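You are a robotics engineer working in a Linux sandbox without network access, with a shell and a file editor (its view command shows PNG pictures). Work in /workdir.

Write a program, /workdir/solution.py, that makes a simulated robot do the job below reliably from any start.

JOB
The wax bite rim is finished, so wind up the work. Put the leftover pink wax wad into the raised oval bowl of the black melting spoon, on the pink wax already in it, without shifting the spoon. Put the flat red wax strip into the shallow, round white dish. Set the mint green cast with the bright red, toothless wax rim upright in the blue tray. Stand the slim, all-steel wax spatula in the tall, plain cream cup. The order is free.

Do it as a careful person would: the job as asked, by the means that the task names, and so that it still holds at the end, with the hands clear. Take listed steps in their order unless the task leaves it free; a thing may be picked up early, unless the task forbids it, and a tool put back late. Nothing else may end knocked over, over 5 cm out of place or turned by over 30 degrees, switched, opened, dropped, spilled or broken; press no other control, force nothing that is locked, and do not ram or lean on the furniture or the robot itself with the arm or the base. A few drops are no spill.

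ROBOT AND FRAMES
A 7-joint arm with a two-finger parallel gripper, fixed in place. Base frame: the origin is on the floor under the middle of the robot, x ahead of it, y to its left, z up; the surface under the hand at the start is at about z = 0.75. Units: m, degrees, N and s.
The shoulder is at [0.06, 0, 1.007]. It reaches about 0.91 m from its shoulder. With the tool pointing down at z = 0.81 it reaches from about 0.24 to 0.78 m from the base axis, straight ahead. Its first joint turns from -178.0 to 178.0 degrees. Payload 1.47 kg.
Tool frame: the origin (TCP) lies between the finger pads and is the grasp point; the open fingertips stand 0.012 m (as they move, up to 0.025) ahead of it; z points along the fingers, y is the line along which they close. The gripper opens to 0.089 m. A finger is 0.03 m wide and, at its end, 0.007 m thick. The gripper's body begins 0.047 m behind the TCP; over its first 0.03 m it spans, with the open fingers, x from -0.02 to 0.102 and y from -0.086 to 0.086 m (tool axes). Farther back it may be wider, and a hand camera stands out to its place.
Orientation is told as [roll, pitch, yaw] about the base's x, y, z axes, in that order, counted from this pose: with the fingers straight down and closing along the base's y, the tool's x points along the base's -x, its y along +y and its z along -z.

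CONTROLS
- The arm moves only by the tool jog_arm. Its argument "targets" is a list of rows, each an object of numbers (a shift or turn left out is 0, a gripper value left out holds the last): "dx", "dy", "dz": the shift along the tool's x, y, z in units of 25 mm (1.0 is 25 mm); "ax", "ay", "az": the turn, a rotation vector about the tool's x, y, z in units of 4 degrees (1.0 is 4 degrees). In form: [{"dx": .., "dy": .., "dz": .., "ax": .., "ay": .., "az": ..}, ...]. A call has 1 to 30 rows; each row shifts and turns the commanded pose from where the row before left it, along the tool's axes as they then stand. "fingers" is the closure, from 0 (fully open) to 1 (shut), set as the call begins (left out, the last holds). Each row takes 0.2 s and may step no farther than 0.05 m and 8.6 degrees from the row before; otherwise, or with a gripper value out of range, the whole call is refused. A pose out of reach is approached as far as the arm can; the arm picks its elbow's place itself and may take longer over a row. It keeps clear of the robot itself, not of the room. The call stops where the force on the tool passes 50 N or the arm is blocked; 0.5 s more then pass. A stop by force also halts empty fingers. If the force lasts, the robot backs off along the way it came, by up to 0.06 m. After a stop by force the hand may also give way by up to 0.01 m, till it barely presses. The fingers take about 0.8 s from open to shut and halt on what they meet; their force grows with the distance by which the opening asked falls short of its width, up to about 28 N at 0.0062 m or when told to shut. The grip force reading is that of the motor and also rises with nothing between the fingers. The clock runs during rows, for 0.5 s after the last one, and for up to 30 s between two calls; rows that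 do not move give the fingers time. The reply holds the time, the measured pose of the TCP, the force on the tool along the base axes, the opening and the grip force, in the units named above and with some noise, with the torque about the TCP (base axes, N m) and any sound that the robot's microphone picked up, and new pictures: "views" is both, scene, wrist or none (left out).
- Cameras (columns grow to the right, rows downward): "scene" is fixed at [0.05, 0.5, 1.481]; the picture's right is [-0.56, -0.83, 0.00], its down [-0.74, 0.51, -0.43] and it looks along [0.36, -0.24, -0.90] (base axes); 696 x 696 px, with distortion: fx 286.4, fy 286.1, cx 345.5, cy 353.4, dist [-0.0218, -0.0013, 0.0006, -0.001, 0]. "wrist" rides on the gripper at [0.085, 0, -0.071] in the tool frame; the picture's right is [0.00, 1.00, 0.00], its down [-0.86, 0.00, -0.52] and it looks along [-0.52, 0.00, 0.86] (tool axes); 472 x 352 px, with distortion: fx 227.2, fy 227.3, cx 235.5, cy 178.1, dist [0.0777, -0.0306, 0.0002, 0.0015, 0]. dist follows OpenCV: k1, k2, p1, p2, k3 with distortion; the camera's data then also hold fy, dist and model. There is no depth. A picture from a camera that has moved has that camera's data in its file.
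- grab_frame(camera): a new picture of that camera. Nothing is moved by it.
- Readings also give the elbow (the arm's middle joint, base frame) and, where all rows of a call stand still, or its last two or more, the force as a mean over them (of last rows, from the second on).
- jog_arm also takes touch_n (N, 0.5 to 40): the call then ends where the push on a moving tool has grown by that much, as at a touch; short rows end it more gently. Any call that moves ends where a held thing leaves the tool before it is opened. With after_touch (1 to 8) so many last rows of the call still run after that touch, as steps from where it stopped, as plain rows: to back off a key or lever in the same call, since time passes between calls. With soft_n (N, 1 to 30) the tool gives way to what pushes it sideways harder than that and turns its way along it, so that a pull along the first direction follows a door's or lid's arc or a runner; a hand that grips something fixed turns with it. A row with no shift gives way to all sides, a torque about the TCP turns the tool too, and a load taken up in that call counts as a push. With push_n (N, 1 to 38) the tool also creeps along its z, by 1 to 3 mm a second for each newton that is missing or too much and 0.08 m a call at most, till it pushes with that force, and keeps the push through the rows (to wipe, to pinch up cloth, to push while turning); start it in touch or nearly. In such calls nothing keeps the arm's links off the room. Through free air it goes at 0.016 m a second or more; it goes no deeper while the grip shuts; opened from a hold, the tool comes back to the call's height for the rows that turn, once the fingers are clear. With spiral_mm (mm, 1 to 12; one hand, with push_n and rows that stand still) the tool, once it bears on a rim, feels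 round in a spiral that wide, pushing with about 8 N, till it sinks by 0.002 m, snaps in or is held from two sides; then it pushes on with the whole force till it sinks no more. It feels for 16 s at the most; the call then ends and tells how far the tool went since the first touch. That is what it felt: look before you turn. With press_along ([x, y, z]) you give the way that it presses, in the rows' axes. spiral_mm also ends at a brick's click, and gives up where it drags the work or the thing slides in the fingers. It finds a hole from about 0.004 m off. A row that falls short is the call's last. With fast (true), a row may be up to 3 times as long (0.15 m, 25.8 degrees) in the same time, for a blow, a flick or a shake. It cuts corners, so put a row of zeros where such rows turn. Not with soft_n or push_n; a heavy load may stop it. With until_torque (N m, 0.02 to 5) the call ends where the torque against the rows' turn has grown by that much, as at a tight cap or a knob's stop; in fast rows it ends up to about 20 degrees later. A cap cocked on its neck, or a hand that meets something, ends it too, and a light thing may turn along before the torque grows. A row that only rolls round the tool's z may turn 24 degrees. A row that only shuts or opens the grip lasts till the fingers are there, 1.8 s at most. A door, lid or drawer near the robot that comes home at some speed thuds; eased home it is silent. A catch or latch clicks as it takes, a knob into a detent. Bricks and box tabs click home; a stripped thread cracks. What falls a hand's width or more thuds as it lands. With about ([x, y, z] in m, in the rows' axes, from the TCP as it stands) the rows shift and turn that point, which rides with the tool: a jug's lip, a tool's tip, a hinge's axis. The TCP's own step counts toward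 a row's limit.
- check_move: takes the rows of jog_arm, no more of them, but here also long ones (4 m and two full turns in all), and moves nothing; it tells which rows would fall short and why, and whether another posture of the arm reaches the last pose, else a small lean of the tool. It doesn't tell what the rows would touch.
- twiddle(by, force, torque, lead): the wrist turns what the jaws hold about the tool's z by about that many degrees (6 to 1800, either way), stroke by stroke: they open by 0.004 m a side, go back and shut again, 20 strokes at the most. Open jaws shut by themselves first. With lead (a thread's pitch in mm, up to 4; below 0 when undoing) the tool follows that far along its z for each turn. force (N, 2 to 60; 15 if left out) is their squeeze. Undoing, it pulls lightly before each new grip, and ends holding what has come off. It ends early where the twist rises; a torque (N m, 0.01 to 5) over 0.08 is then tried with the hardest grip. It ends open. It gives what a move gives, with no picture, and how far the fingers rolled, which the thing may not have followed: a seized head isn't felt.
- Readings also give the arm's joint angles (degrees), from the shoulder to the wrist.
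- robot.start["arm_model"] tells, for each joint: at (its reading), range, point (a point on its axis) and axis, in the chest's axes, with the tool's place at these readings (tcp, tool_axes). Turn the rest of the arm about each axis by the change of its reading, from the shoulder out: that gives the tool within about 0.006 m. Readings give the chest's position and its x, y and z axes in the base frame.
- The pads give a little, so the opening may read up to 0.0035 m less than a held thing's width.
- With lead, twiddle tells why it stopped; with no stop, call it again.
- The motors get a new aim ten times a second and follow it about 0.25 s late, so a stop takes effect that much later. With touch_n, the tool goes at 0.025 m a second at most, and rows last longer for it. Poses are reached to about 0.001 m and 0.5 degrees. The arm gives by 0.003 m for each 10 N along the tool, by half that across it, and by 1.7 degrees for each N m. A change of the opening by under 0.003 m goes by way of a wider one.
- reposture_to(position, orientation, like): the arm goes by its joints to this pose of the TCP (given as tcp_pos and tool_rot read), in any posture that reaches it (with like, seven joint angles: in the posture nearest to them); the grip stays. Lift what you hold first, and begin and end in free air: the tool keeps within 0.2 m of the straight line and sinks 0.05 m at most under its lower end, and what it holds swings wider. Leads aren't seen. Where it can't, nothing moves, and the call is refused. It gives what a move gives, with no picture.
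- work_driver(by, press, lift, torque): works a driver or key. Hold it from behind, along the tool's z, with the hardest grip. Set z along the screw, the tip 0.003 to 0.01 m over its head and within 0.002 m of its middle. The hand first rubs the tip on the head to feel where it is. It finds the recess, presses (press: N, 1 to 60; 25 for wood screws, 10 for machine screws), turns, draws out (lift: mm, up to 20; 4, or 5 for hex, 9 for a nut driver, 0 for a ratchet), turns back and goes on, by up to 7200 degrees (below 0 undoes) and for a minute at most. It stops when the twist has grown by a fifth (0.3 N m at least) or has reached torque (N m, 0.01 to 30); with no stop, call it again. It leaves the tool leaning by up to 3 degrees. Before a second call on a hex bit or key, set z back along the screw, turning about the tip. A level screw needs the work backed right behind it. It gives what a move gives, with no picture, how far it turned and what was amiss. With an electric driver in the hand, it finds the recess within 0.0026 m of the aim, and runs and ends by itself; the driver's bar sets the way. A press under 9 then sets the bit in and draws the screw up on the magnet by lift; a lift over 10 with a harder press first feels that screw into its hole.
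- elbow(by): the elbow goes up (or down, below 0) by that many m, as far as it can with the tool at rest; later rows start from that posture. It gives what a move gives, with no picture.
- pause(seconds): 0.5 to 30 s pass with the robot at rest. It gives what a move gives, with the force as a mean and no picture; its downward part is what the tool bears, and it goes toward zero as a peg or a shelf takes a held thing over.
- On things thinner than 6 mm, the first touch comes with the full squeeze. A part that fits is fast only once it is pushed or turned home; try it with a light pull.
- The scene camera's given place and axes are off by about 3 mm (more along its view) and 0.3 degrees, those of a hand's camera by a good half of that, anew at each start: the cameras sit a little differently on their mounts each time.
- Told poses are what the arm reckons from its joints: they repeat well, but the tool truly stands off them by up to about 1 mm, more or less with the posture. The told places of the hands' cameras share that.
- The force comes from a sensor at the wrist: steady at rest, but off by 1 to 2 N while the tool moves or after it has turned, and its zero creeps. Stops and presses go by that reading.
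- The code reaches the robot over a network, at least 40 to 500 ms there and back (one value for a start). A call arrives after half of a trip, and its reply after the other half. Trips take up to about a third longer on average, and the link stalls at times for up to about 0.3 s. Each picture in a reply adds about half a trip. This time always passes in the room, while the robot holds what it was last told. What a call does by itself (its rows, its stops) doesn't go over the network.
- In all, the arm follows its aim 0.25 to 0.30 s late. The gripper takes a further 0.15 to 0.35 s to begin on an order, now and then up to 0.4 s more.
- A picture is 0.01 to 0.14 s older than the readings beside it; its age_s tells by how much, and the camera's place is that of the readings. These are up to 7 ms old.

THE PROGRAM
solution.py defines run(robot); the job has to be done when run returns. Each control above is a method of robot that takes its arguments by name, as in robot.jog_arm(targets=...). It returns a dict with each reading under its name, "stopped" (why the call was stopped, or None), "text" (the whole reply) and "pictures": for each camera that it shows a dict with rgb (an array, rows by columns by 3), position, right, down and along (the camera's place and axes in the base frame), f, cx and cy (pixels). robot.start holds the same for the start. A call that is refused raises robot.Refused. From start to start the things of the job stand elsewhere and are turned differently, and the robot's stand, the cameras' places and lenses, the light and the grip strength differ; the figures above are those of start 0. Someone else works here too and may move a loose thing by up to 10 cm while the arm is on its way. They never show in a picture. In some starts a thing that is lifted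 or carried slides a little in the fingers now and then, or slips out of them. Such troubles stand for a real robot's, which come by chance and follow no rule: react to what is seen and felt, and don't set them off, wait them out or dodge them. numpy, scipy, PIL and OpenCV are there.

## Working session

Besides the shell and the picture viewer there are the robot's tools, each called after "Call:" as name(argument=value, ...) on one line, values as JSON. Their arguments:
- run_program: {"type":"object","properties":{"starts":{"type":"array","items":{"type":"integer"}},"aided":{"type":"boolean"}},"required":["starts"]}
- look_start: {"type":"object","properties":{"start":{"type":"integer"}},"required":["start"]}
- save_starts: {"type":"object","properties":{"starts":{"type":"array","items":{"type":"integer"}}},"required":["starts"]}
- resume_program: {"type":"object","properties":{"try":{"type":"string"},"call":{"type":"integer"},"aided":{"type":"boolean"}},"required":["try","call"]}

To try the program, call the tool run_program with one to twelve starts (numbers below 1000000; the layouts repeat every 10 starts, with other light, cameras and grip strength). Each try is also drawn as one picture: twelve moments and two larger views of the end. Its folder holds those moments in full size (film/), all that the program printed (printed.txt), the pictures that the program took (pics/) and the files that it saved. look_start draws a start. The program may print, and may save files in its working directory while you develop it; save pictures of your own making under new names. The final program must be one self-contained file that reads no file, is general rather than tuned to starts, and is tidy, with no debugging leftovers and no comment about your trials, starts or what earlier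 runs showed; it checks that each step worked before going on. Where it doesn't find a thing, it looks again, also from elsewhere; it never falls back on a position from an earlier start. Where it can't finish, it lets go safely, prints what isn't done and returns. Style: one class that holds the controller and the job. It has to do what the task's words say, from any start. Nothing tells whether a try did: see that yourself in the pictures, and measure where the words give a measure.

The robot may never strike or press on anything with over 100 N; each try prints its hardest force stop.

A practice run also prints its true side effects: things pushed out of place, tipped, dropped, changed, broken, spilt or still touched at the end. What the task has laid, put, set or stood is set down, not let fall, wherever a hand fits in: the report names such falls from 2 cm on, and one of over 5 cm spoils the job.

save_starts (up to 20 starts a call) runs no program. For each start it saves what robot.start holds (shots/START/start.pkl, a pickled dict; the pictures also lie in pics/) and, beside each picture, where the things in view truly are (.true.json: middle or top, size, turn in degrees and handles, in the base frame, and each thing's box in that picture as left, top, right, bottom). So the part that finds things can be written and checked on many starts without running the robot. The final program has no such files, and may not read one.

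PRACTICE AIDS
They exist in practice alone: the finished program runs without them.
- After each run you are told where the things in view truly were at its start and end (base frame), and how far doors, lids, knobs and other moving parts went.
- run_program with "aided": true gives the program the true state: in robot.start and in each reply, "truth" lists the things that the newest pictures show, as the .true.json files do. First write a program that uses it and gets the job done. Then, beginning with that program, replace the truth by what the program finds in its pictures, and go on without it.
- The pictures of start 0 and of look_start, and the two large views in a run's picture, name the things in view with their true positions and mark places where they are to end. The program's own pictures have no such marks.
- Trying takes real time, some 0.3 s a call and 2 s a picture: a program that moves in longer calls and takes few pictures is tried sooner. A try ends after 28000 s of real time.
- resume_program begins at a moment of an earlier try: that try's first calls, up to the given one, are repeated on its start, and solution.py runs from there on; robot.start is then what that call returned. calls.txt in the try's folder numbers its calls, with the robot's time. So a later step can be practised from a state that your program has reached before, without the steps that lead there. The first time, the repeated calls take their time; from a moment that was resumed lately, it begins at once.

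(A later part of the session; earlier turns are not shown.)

Call:
run_program(starts=[12210,13221,14232,15243,16254,17265,18276,19287,20298,21309])

```text
start 12210: the program ran to its end; ended at 331 s after 168 calls; force stops 0; side effects: none; picture: runs/036_start12210/film.png
truly, at the start (base frame, m): pink wax wad middle [0.216, 0.509, 0.76], turned -164.0 degrees; melting spoon bowl top [0.387, 0.282, 0.815], turned -45.0 degrees; red wax strip middle [0.53, 0.187, 0.752], turned -142.0 degrees; white plastic dish middle [0.222, 0.628, 0.758], turned -131.0 degrees; mint cast with wax rim middle [0.391, 0.453, 0.766], turned 59.0 degrees; finished tray top [0.018, 0.598, 0.754], turned 141.0 degrees; steel wax spatula middle [0.517, 0.339, 0.754], turned -21.0 degrees; instrument cup middle [0.361, 0.089, 0.798], turned -114.0 degrees; beige note middle [0.452, 0.598, 1.012], turned -45.0 degrees; cream note middle [0.504, 0.536, 1.012], turned -45.0 degrees; wax melting spoon middle [0.351, 0.313, 0.787], turned -45.0 degrees; yellow note middle [0.37, 0.679, 1.027], turned -45.0 degrees
truly, at the end (base frame, m): pink wax wad middle [0.388, 0.282, 0.828], turned -136.0 degrees; melting spoon bowl top [0.387, 0.282, 0.815], turned -45.0 degrees; red wax strip middle [0.222, 0.626, 0.756], turned -75.0 degrees; white plastic dish middle [0.222, 0.629, 0.758], turned -131.0 degrees; mint cast with wax rim middle [0.017, 0.596, 0.769], turned 52.0 degrees; finished tray top [0.018, 0.598, 0.754], turned 141.0 degrees; steel wax spatula middle [0.362, 0.074, 0.826], turned -89.0 degrees; instrument cup middle [0.361, 0.089, 0.798], turned -114.0 degrees; torch head middle [0.69, 0.23, 0.828], turned -45.0 degrees; wax melting spoon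 middle [0.351, 0.313, 0.787], turned -45.0 degrees; alcohol torch bottle middle [0.689, 0.231, 0.807], turned -45.0 degrees; cream note middle [0.504, 0.536, 1.012], turned -45.0 degrees; wick holder middle [0.554, 0.457, 0.777], turned -45.0 degrees; beige note middle [0.452, 0.598, 1.012], turned -45.0 degrees; steel spirit lamp middle [0.554, 0.457, 0.767], turned -45.0 degrees; oilcloth mat middle [0.498, 0.47, 0.75], turned -45.0 degrees
truly, parts that move: tooth case lid turns from 0 (shut) to 150 (open) degrees: -0 at the start, -0 to -0 on the way, -0 at the end; tooth case lid turns from 0 (shut) to 150 (open) degrees: -0 at the start, -0 to -0 on the way, -0 at the end; tooth case lid turns from 0 (shut) to 150 (open) degrees: -0 at the start, -0 to -0 on the way, -0 at the end; tooth case lid turns from 0 (shut) to 150 (open) degrees: -0 at the start, -0 to -0 on the way, -0 at the end; tooth case lid turns from 0 (shut) to 150 (open) degrees: -0 at the start, -0 to -0 on the way, -0 at the end; tooth case lid turns from 0 (shut) to 150 (open) degrees: -0 at the start, -0 to -0 on the way, -0 at the end; tooth case lid turns from 0 (shut) to 150 (open) degrees: -0 at the start, -0 to -0 on the way, -0 at the end; tooth case lid turns from 0 (shut) to 150 (open) degrees: -0 at the start, -0 to -0 on the way, -0 at the end

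start 13221: the program ran to its end; ended at 337 s after 169 calls; force stops 0; side effects: none; picture: runs/036_start13221/film.png
truly, at the start (base frame, m): pink wax wad middle [0.209, 0.356, 0.76], turned 165.0 degrees; melting spoon bowl top [0.422, 0.388, 0.815], turned -45.0 degrees; red wax strip middle [0.331, 0.276, 0.752], turned 138.0 degrees; white plastic dish middle [0.178, 0.768, 0.758], turned -6.0 degrees; mint cast with wax rim middle [0.42, 0.618, 0.766], turned 147.0 degrees; finished tray top [0.028, 0.646, 0.754], turned -104.0 degrees; steel wax spatula middle [0.612, 0.482, 0.754], turned -137.0 degrees; instrument cup middle [0.502, 0.296, 0.798], turned 78.0 degrees
truly, at the end (base frame, m): pink wax wad middle [0.422, 0.387, 0.828], turned -129.0 degrees; melting spoon bowl top [0.422, 0.388, 0.815], turned -45.0 degrees; red wax strip middle [0.179, 0.767, 0.756], turned -131.0 degrees; white plastic dish middle [0.178, 0.768, 0.758], turned -5.0 degrees; mint cast with wax rim middle [0.026, 0.645, 0.769], turned 165.0 degrees; finished tray top [0.028, 0.646, 0.754], turned -104.0 degrees; steel wax spatula middle [0.499, 0.31, 0.826], turned 104.0 degrees; instrument cup middle [0.502, 0.296, 0.798], turned 78.0 degrees; wax melting spoon middle [0.387, 0.419, 0.787], turned -45.0 degrees; torch head middle [0.725, 0.336, 0.828], turned -45.0 degrees; white note middle [0.692, 0.497, 1.012], turned -45.0 degrees; alcohol torch bottle middle [0.725, 0.336, 0.807], turned -45.0 degrees
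truly, parts that move: tooth case lid turns from 0 (shut) to 150 (open) degrees: -0 at the start, -0 to -0 on the way, -0 at the end; tooth case lid turns from 0 (shut) to 150 (open) degrees: -0 at the start, -0 to -0 on the way, -0 at the end; tooth case lid turns from 0 (shut) to 150 (open) degrees: -0 at the start, -0 to -0 on the way, -0 at the end; tooth case lid turns from 0 (shut) to 150 (open) degrees: -0 at the start, -0 to -0 on the way, -0 at the end; tooth case lid turns from 0 (shut) to 150 (open) degrees: -0 at the start, -0 to -0 on the way, -0 at the end; tooth case lid turns from 0 (shut) to 150 (open) degrees: -0 at the start, -0 to -0 on the way, -0 at the end; tooth case lid turns from 0 (shut) to 150 (open) degrees: -0 at the start, -0 to -0 on the way, -0 at the end; tooth case lid turns from 0 (shut) to 150 (open) degrees: -0 at the start, -0 to -0 on the way, -0 at the end

start 14232: the program ran to its end; ended at 392 s after 195 calls; force stops 0; side effects: none; picture: runs/036_start14232/film.png
truly, at the start (base frame, m): pink wax wad middle [0.326, 0.186, 0.76], turned 92.0 degrees; melting spoon bowl top [0.387, 0.353, 0.815], turned -45.0 degrees; red wax strip middle [0.226, 0.301, 0.752], turned 141.0 degrees; white plastic dish middle [0.145, 0.761, 0.758], turned 15.0 degrees; mint cast with wax rim middle [0.399, 0.601, 0.766], turned 0.0 degrees; finished tray top [0.117, 0.479, 0.754], turned 84.0 degrees; steel wax spatula middle [0.455, 0.456, 0.754], turned 133.0 degrees; instrument cup middle [0.426, 0.216, 0.798], turned -72.0 degrees
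truly, at the end (base frame, m): pink wax wad middle [0.386, 0.353, 0.828], turned 49.0 degrees; melting spoon bowl top [0.387, 0.353, 0.815], turned -45.0 degrees; red wax strip middle [0.144, 0.756, 0.756], turned 83.0 degrees; white plastic dish middle [0.145, 0.761, 0.758], turned 15.0 degrees; mint cast with wax rim middle [0.116, 0.477, 0.769], turned -5.0 degrees; finished tray top [0.117, 0.48, 0.754], turned 84.0 degrees; steel wax spatula middle [0.419, 0.228, 0.826], turned 119.0 degrees; instrument cup middle [0.426, 0.216, 0.798], turned -72.0 degrees; torch head middle [0.69, 0.301, 0.828], turned -45.0 degrees; white note middle [0.656, 0.462, 1.012], turned -45.0 degrees; alcohol torch bottle middle [0.689, 0.301, 0.807], turned -45.0 degrees; wax melting spoon middle [0.351, 0.384, 0.787], turned -45.0 degrees
truly, parts that move: tooth case lid turns from 0 (shut) to 150 (open) degrees: -0 at the start, -0 to -0 on the way, -0 at the end; tooth case lid turns from 0 (shut) to 150 (open) degrees: -0 at the start, -0 to -0 on the way, -0 at the end; tooth case lid turns from 0 (shut) to 150 (open) degrees: -0 at the start, -0 to -0 on the way, -0 at the end; tooth case lid turns from 0 (shut) to 150 (open) degrees: -0 at the start, -0 to -0 on the way, -0 at the end; tooth case lid turns from 0 (shut) to 150 (open) degrees: -0 at the start, -0 to -0 on the way, -0 at the end; tooth case lid turns from 0 (shut) to 150 (open) degrees: -0 at the start, -0 to -0 on the way, -0 at the end; tooth case lid turns from 0 (shut) to 150 (open) degrees: -0 at the start, -0 to -0 on the way, -0 at the end; tooth case lid turns from 0 (shut) to 150 (open) degrees: -0 at the start, -0 to -0 on the way, -0 at the end

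start 15243: the program ran to its end; ended at 315 s after 164 calls; force stops 0; side effects: none; picture: runs/036_start15243/film.png
truly, at the start (base frame, m): pink wax wad middle [0.149, 0.301, 0.76], turned 55.0 degrees; melting spoon bowl top [0.387, 0.282, 0.815], turned -45.0 degrees; red wax strip middle [0.409, 0.145, 0.752], turned -120.0 degrees; white plastic dish middle [0.209, 0.672, 0.758], turned -11.0 degrees; mint cast with wax rim middle [0.407, 0.521, 0.766], turned 171.0 degrees; finished tray top [0.116, 0.45, 0.754], turned -170.0 degrees; steel wax spatula middle [0.474, 0.363, 0.754], turned 111.0 degrees; instrument cup middle [0.528, 0.189, 0.798], turned -121.0 degrees; blue job tray middle [0.116, 0.45, 0.765], turned -170.0 degrees; yellow note middle [0.37, 0.679, 1.027], turned -45.0 degrees; beige note middle [0.452, 0.598, 1.012], turned -45.0 degrees
truly, at the end (base frame, m): pink wax wad middle [0.385, 0.282, 0.828], turned 50.0 degrees; melting spoon bowl top [0.387, 0.282, 0.815], turned -45.0 degrees; red wax strip middle [0.21, 0.671, 0.756], turned -73.0 degrees; white plastic dish middle [0.209, 0.672, 0.758], turned -11.0 degrees; mint cast with wax rim middle [0.116, 0.449, 0.769], turned -80.0 degrees; finished tray top [0.116, 0.45, 0.754], turned -170.0 degrees; steel wax spatula middle [0.524, 0.21, 0.832], turned 97.0 degrees; instrument cup middle [0.528, 0.189, 0.798], turned -121.0 degrees; torch head middle [0.69, 0.23, 0.828], turned -45.0 degrees; white note middle [0.656, 0.392, 1.012], turned -45.0 degrees; alcohol torch bottle middle [0.689, 0.231, 0.807], turned -45.0 degrees; wax melting spoon middle [0.351, 0.313, 0.787], turned -45.0 degrees; cream note middle [0.504, 0.536, 1.012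], turned -45.0 degrees
truly, parts that move: tooth case lid turns from 0 (shut) to 150 (open) degrees: -0 at the start, -0 to -0 on the way, -0 at the end; tooth case lid turns from 0 (shut) to 150 (open) degrees: -0 at the start, -0 to -0 on the way, -0 at the end; tooth case lid turns from 0 (shut) to 150 (open) degrees: -0 at the start, -0 to -0 on the way, -0 at the end; tooth case lid turns from 0 (shut) to 150 (open) degrees: -0 at the start, -0 to -0 on the way, -0 at the end; tooth case lid turns from 0 (shut) to 150 (open) degrees: -0 at the start, -0 to -0 on the way, -0 at the end; tooth case lid turns from 0 (shut) to 150 (open) degrees: -0 at the start, -0 to -0 on the way, -0 at the end; tooth case lid turns from 0 (shut) to 150 (open) degrees: -0 at the start, -0 to -0 on the way, -0 at the end; tooth case lid turns from 0 (shut) to 150 (open) degrees: -0 at the start, -0 to -0 on the way, -0 at the end

start 16254: the program ran to its end; ended at 415 s after 208 calls; force stops 0; side effects: none; picture: runs/036_start16254/film.png
truly, at the start (base frame, m): pink wax wad middle [0.346, 0.427, 0.76], turned -71.0 degrees; melting spoon bowl top [0.458, 0.282, 0.815], turned -45.0 degrees; red wax strip middle [0.44, 0.188, 0.752], turned -112.0 degrees; white plastic dish middle [0.275, 0.714, 0.758], turned 142.0 degrees; mint cast with wax rim middle [0.411, 0.547, 0.766], turned 73.0 degrees; finished tray top [0.124, 0.639, 0.754], turned 29.0 degrees; steel wax spatula middle [0.605, 0.301, 0.754], turned -57.0 degrees; instrument cup middle [0.498, 0.136, 0.798], turned 4.0 degrees
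truly, at the end (base frame, m): pink wax wad middle [0.458, 0.283, 0.828], turned -131.0 degrees; melting spoon bowl top [0.458, 0.282, 0.815], turned -45.0 degrees; red wax strip middle [0.275, 0.71, 0.756], turned -76.0 degrees; white plastic dish middle [0.275, 0.714, 0.758], turned 142.0 degrees; mint cast with wax rim middle [0.125, 0.636, 0.769], turned -152.0 degrees; finished tray top [0.124, 0.639, 0.754], turned 29.0 degrees; steel wax spatula middle [0.506, 0.124, 0.826], turned -56.0 degrees; instrument cup middle [0.498, 0.136, 0.798], turned 4.0 degrees; wax melting spoon middle [0.422, 0.313, 0.787], turned -45.0 degrees; white note middle [0.727, 0.392, 1.012], turned -45.0 degrees; torch head middle [0.761, 0.23, 0.828], turned -45.0 degrees; cream note middle [0.575, 0.536, 1.012], turned -45.0 degrees; alcohol torch bottle middle [0.76, 0.231, 0.807], turned -45.0 degrees; beige note middle [0.523, 0.598, 1.012], turned -45.0 degrees
truly, parts that move: tooth case lid turns from 0 (shut) to 150 (open) degrees: -0 at the start, -0 to -0 on the way, -0 at the end; tooth case lid turns from 0 (shut) to 150 (open) degrees: -0 at the start, -0 to -0 on the way, -0 at the end; tooth case lid turns from 0 (shut) to 150 (open) degrees: -0 at the start, -0 to -0 on the way, -0 at the end; tooth case lid turns from 0 (shut) to 150 (open) degrees: -0 at the start, -0 to -0 on the way, -0 at the end; tooth case lid turns from 0 (shut) to 150 (open) degrees: -0 at the start, -0 to -0 on the way, -0 at the end; tooth case lid turns from 0 (shut) to 150 (open) degrees: -0 at the start, -0 to -0 on the way, -0 at the end; tooth case lid turns from 0 (shut) to 150 (open) degrees: -0 at the start, -0 to -0 on the way, -0 at the end; tooth case lid turns from 0 (shut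) to 150 (open) degrees: -0 at the start, -0 to -0 on the way, -0 at the end
Lost the hold on the wad; it will be taken up anew.

start 17265: the program ran to its end; ended at 369 s after 213 calls; force stops 0; side effects: none; picture: runs/036_start17265/film.png
truly, at the start (base frame, m): pink wax wad middle [0.298, 0.51, 0.76], turned -51.0 degrees; melting spoon bowl top [0.422, 0.317, 0.815], turned -45.0 degrees; red wax strip middle [0.428, 0.393, 0.752], turned -64.0 degrees; white plastic dish middle [0.23, 0.717, 0.758], turned -97.0 degrees; mint cast with wax rim middle [0.419, 0.526, 0.766], turned 79.0 degrees; finished tray top [0.109, 0.518, 0.754], turned 34.0 degrees; steel wax spatula middle [0.526, 0.41, 0.754], turned 153.0 degrees; instrument cup middle [0.479, 0.234, 0.798], turned -135.0 degrees; wax melting spoon middle [0.387, 0.349, 0.787], turned -45.0 degrees
truly, at the end (base frame, m): pink wax wad middle [0.424, 0.318, 0.828], turned -132.0 degrees; melting spoon bowl top [0.422, 0.317, 0.815], turned -45.0 degrees; red wax strip middle [0.231, 0.716, 0.756], turned -43.0 degrees; white plastic dish middle [0.23, 0.717, 0.758], turned -97.0 degrees; mint cast with wax rim middle [0.107, 0.518, 0.769], turned 123.0 degrees; finished tray top [0.109, 0.518, 0.754], turned 34.0 degrees; steel wax spatula middle [0.476, 0.249, 0.826], turned -83.0 degrees; instrument cup middle [0.479, 0.234, 0.798], turned -135.0 degrees; wax melting spoon middle [0.387, 0.349, 0.787], turned -45.0 degrees; white note middle [0.691, 0.427, 1.012], turned -45.0 degrees; torch head middle [0.725, 0.265, 0.828], turned -45.0 degrees; cream note middle [0.539, 0.571, 1.012], turned -45.0 degrees; alcohol torch bottle middle [0.725, 0.266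, 0.807], turned -45.0 degrees; beige note middle [0.488, 0.633, 1.012], turned -45.0 degrees; wick holder middle [0.589, 0.492, 0.777], turned -45.0 degrees
truly, parts that move: tooth case lid turns from 0 (shut) to 150 (open) degrees: -0 at the start, -0 to -0 on the way, -0 at the end; tooth case lid turns from 0 (shut) to 150 (open) degrees: -0 at the start, -0 to -0 on the way, -0 at the end; tooth case lid turns from 0 (shut) to 150 (open) degrees: -0 at the start, -0 to -0 on the way, -0 at the end; tooth case lid turns from 0 (shut) to 150 (open) degrees: -0 at the start, -0 to -0 on the way, -0 at the end; tooth case lid turns from 0 (shut) to 150 (open) degrees: -0 at the start, -0 to -0 on the way, -0 at the end; tooth case lid turns from 0 (shut) to 150 (open) degrees: -0 at the start, -0 to -0 on the way, -0 at the end; tooth case lid turns from 0 (shut) to 150 (open) degrees: -0 at the start, -0 to -0 on the way, -0 at the end; tooth case lid turns from 0 (shut) to 150 (open) degrees: -0 at the start, -0 to -0 on the way, -0 at the end

start 18276: the program ran to its end; ended at 319 s after 162 calls; force stops 0; side effects: none; picture: runs/036_start18276/film.png
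truly, at the start (base frame, m): pink wax wad middle [0.264, 0.4, 0.76], turned 60.0 degrees; melting spoon bowl top [0.422, 0.317, 0.815], turned -45.0 degrees; red wax strip middle [0.305, 0.441, 0.752], turned -112.0 degrees; white plastic dish middle [0.22, 0.716, 0.758], turned -116.0 degrees; mint cast with wax rim middle [0.449, 0.505, 0.766], turned 28.0 degrees; finished tray top [0.116, 0.496, 0.754], turned -21.0 degrees; steel wax spatula middle [0.542, 0.363, 0.754], turned 125.0 degrees; instrument cup middle [0.424, 0.15, 0.798], turned 91.0 degrees; wax melting spoon middle [0.387, 0.349, 0.787], turned -45.0 degrees
truly, at the end (base frame, m): pink wax wad middle [0.419, 0.317, 0.828], turned 52.0 degrees; melting spoon bowl top [0.422, 0.317, 0.815], turned -45.0 degrees; red wax strip middle [0.217, 0.712, 0.756], turned -102.0 degrees; white plastic dish middle [0.22, 0.716, 0.758], turned -116.0 degrees; mint cast with wax rim middle [0.116, 0.497, 0.769], turned -23.0 degrees; finished tray top [0.116, 0.496, 0.754], turned -21.0 degrees; steel wax spatula middle [0.43, 0.137, 0.826], turned 115.0 degrees; instrument cup middle [0.424, 0.15, 0.798], turned 91.0 degrees; wax melting spoon middle [0.387, 0.349, 0.787], turned -45.0 degrees; white note middle [0.691, 0.427, 1.012], turned -45.0 degrees; torch head middle [0.725, 0.265, 0.828], turned -45.0 degrees; cream note middle [0.539, 0.571, 1.012], turned -45.0 degrees; alcohol torch bottle middle [0.725, 0.266, 0.807], turned -45.0 degrees; beige note middle [0.488, 0.633, 1.012], turned -45.0 degrees; wick holder middle [0.59, 0.492, 0.777], turned -45.0 degrees
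truly, parts that move: tooth case lid turns from 0 (shut) to 150 (open) degrees: -0 at the start, -0 to -0 on the way, -0 at the end; tooth case lid turns from 0 (shut) to 150 (open) degrees: -0 at the start, -0 to -0 on the way, -0 at the end; tooth case lid turns from 0 (shut) to 150 (open) degrees: -0 at the start, -0 to -0 on the way, -0 at the end; tooth case lid turns from 0 (shut) to 150 (open) degrees: -0 at the start, -0 to -0 on the way, -0 at the end; tooth case lid turns from 0 (shut) to 150 (open) degrees: -0 at the start, -0 to -0 on the way, -0 at the end

start 19287: the program ran to its end; ended at 356 s after 208 calls; force stops 0; side effects: none; picture: runs/036_start19287/film.png
truly, at the start (base frame, m): pink wax wad middle [0.363, 0.269, 0.76], turned -74.0 degrees; melting spoon bowl top [0.523, -0.025, 0.815], turned -90.0 degrees; red wax strip middle [0.381, 0.067, 0.752], turned 93.0 degrees; white plastic dish middle [0.66, 0.386, 0.758], turned -123.0 degrees; mint cast with wax rim middle [0.672, 0.202, 0.766], turned -5.0 degrees; finished tray top [0.424, 0.458, 0.754], turned -100.0 degrees; steel wax spatula middle [0.63, -0.07, 0.754], turned -97.0 degrees; instrument cup middle [0.448, -0.158, 0.798], turned -102.0 degrees; white note middle [0.791, -0.137, 1.012], turned -90.0 degrees; torch head middle [0.7, -0.276, 0.828], turned -90.0 degrees; alcohol torch bottle middle [0.7, -0.275, 0.807], turned -90.0 degrees; wax melting spoon middle [0.52, 0.023, 0.787], turned -90.0 degrees; wax sheet box middle [0.9, -0.2, 1.101], turned -87.0 degrees; cream note middle [0.785, 0.072, 1.012], turned -90.0 degrees; wax sheet box middle [0.9, -0.2, 1.073], turned -90.0 degrees
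truly, at the end (base frame, m): pink wax wad middle [0.523, -0.024, 0.828], turned -173.0 degrees; melting spoon bowl top [0.523, -0.025, 0.815], turned -90.0 degrees; red wax strip middle [0.651, 0.381, 0.756], turned 33.0 degrees; white plastic dish middle [0.66, 0.386, 0.758], turned -123.0 degrees; mint cast with wax rim middle [0.426, 0.459, 0.769], turned 79.0 degrees; finished tray top [0.424, 0.458, 0.754], turned -100.0 degrees; steel wax spatula middle [0.444, -0.178, 0.83], turned -98.0 degrees; instrument cup middle [0.448, -0.158, 0.798], turned -102.0 degrees; white note middle [0.791, -0.137, 1.012], turned -90.0 degrees; wax melting spoon middle [0.52, 0.023, 0.787], turned -90.0 degrees; torch head middle [0.7, -0.276, 0.828], turned -90.0 degrees; cream note middle [0.785, 0.072, 1.012], turned -90.0 degrees; alcohol torch bottle middle [0.7, -0.275, 0.807], turned -90.0 degrees; beige note middle [0.793, 0.153, 1.012], turned -90.0 degrees; wick holder middle [0.765, -0.019, 0.777], turned -90.0 degrees; cream study cast middle [0.887, -0.011, 1.074], turned -76.0 degrees
truly, parts that move: tooth case lid turns from 0 (shut) to 150 (open) degrees: -0 at the start, -0 to -0 on the way, -0 at the end; tooth case lid turns from 0 (shut) to 150 (open) degrees: -0 at the start, -0 to -0 on the way, -0 at the end; tooth case lid turns from 0 (shut) to 150 (open) degrees: -0 at the start, -0 to -0 on the way, -0 at the end; tooth case lid turns from 0 (shut) to 150 (open) degrees: -0 at the start, -0 to -0 on the way, -0 at the end; tooth case lid turns from 0 (shut) to 150 (open) degrees: -0 at the start, -0 to -0 on the way, -0 at the end; tooth case lid turns from 0 (shut) to 150 (open) degrees: -0 at the start, -0 to -0 on the way, -0 at the end;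 tooth case lid turns from 0 (shut) to 150 (open) degrees: -0 at the start, -0 to -0 on the way, -0 at the end
Lost the hold on the strip; it will be taken up anew.

start 20298: the program ran to its end; ended at 303 s after 165 calls; force stops 0; side effects: none; picture: runs/036_start20298/film.png
truly, at the start (base frame, m): pink wax wad middle [0.359, 0.228, 0.76], turned 115.0 degrees; melting spoon bowl top [0.523, -0.074, 0.815], turned -90.0 degrees; red wax strip middle [0.366, -0.083, 0.752], turned 155.0 degrees; white plastic dish middle [0.632, 0.297, 0.758], turned 4.0 degrees; mint cast with wax rim middle [0.653, 0.104, 0.766], turned 53.0 degrees; finished tray top [0.455, 0.451, 0.754], turned -169.0 degrees; steel wax spatula middle [0.649, -0.126, 0.754], turned 94.0 degrees; instrument cup middle [0.534, -0.223, 0.798], turned 151.0 degrees; wax melting spoon middle [0.52, -0.027, 0.787], turned -90.0 degrees; white note middle [0.791, -0.187, 1.012], turned -90.0 degrees; cream note middle [0.785, 0.022, 1.012], turned -90.0 degrees; beige note middle [0.793, 0.103, 1.012], turned -90.0 degrees
truly, at the end (base frame, m): pink wax wad middle [0.522, -0.073, 0.828], turned 3.0 degrees; melting spoon bowl top [0.523, -0.074, 0.815], turned -90.0 degrees; red wax strip middle [0.631, 0.295, 0.756], turned -153.0 degrees; white plastic dish middle [0.632, 0.297, 0.758], turned 4.0 degrees; mint cast with wax rim middle [0.455, 0.453, 0.769], turned 101.0 degrees; finished tray top [0.455, 0.451, 0.754], turned -169.0 degrees; steel wax spatula middle [0.547, -0.208, 0.83], turned -131.0 degrees; instrument cup middle [0.534, -0.223, 0.798], turned 151.0 degrees; torch head middle [0.7, -0.326, 0.828], turned -90.0 degrees; white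 note middle [0.791, -0.187, 1.012], turned -90.0 degrees; wax melting spoon middle [0.52, -0.027, 0.787], turned -90.0 degrees; alcohol torch bottle middle [0.7, -0.325, 0.807], turned -90.0 degrees; cream note middle [0.785, 0.022, 1.012], turned -90.0 degrees
truly, parts that move: tooth case lid turns from 0 (shut) to 150 (open) degrees: -0 at the start, -0 to -0 on the way, -0 at the end; tooth case lid turns from 0 (shut) to 150 (open) degrees: -0 at the start, -0 to -0 on the way, -0 at the end; tooth case lid turns from 0 (shut) to 150 (open) degrees: -0 at the start, -0 to -0 on the way, -0 at the end; tooth case lid turns from 0 (shut) to 150 (open) degrees: -0 at the start, -0 to -0 on the way, -0 at the end; tooth case lid turns from 0 (shut) to 150 (open) degrees: -0 at the start, -0 to -0 on the way, -0 at the end; tooth case lid turns from 0 (shut) to 150 (open) degrees: -0 at the start, -0 to -0 on the way, -0 at the end; tooth case lid turns from 0 (shut) to 150 (open) degrees: -0 at the start, -0 to -0 on the way, -0 at the end; tooth case lid turns from 0 (shut) to 150 (open) degrees: -0 at the start, -0 to -0 on the way, -0 at the end

start 21309: the program ran to its end; ended at 322 s after 160 calls; force stops 0; side effects: none; picture: runs/036_start21309/film.png
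truly, at the start (base frame, m): pink wax wad middle [0.544, 0.256, 0.76], turned 119.0 degrees; melting spoon bowl top [0.493, 0.317, 0.815], turned -45.0 degrees; red wax strip middle [0.364, 0.46, 0.752], turned 161.0 degrees; white plastic dish middle [0.275, 0.703, 0.758], turned 131.0 degrees; mint cast with wax rim middle [0.519, 0.479, 0.766], turned -131.0 degrees; finished tray top [0.129, 0.6, 0.754], turned -93.0 degrees; steel wax spatula middle [0.638, 0.39, 0.754], turned 140.0 degrees; instrument cup middle [0.406, 0.219, 0.798], turned 127.0 degrees; wax melting spoon middle [0.457, 0.349, 0.787], turned -45.0 degrees
truly, at the end (base frame, m): pink wax wad middle [0.492, 0.318, 0.827], turned -133.0 degrees; melting spoon bowl top [0.493, 0.317, 0.815], turned -45.0 degrees; red wax strip middle [0.275, 0.703, 0.756], turned -167.0 degrees; white plastic dish middle [0.276, 0.703, 0.758], turned 131.0 degrees; mint cast with wax rim middle [0.13, 0.599, 0.769], turned -90.0 degrees; finished tray top [0.129, 0.6, 0.754], turned -93.0 degrees; steel wax spatula middle [0.415, 0.207, 0.826], turned 126.0 degrees; instrument cup middle [0.406, 0.219, 0.798], turned 127.0 degrees; wax melting spoon middle [0.457, 0.349, 0.787], turned -45.0 degrees; cream note middle [0.61, 0.571, 1.012], turned -45.0 degrees; white note middle [0.762, 0.427, 1.012], turned -45.0 degrees; beige note middle [0.558, 0.633, 1.012], turned -45.0 degrees
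truly, parts that move: tooth case lid turns from 0 (shut) to 150 (open) degrees: -0 at the start, -0 to -0 on the way, -0 at the end; tooth case lid turns from 0 (shut) to 150 (open) degrees: -0 at the start, -0 to -0 on the way, -0 at the end; tooth case lid turns from 0 (shut) to 150 (open) degrees: -0 at the start, -0 to -0 on the way, -0 at the end; tooth case lid turns from 0 (shut) to 150 (open) degrees: -0 at the start, -0 to -0 on the way, -0 at the end; tooth case lid turns from 0 (shut) to 150 (open) degrees: -0 at the start, -0 to -0 on the way, -0 at the end; lighter button slides from 0 (shut) to 4 (open) mm: -0 at the start, -0 to -0 on the way, -0 at the end
```

View /workdir/runs/036_start16254/film.png

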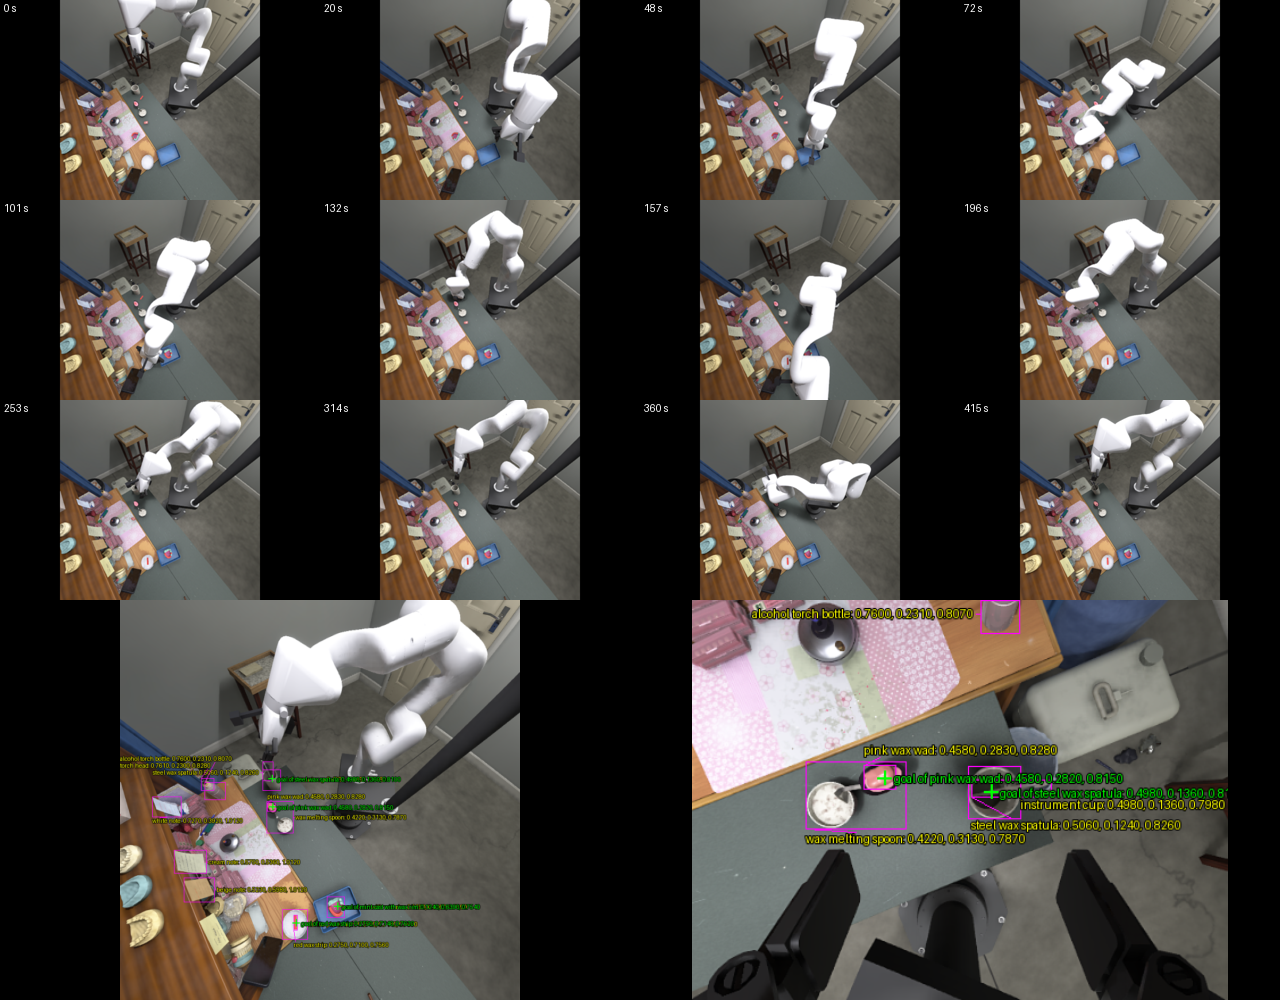

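```bash
cd /workdir; cmp solution.py dev/v14/solution.py && echo same
```

```text
same
```

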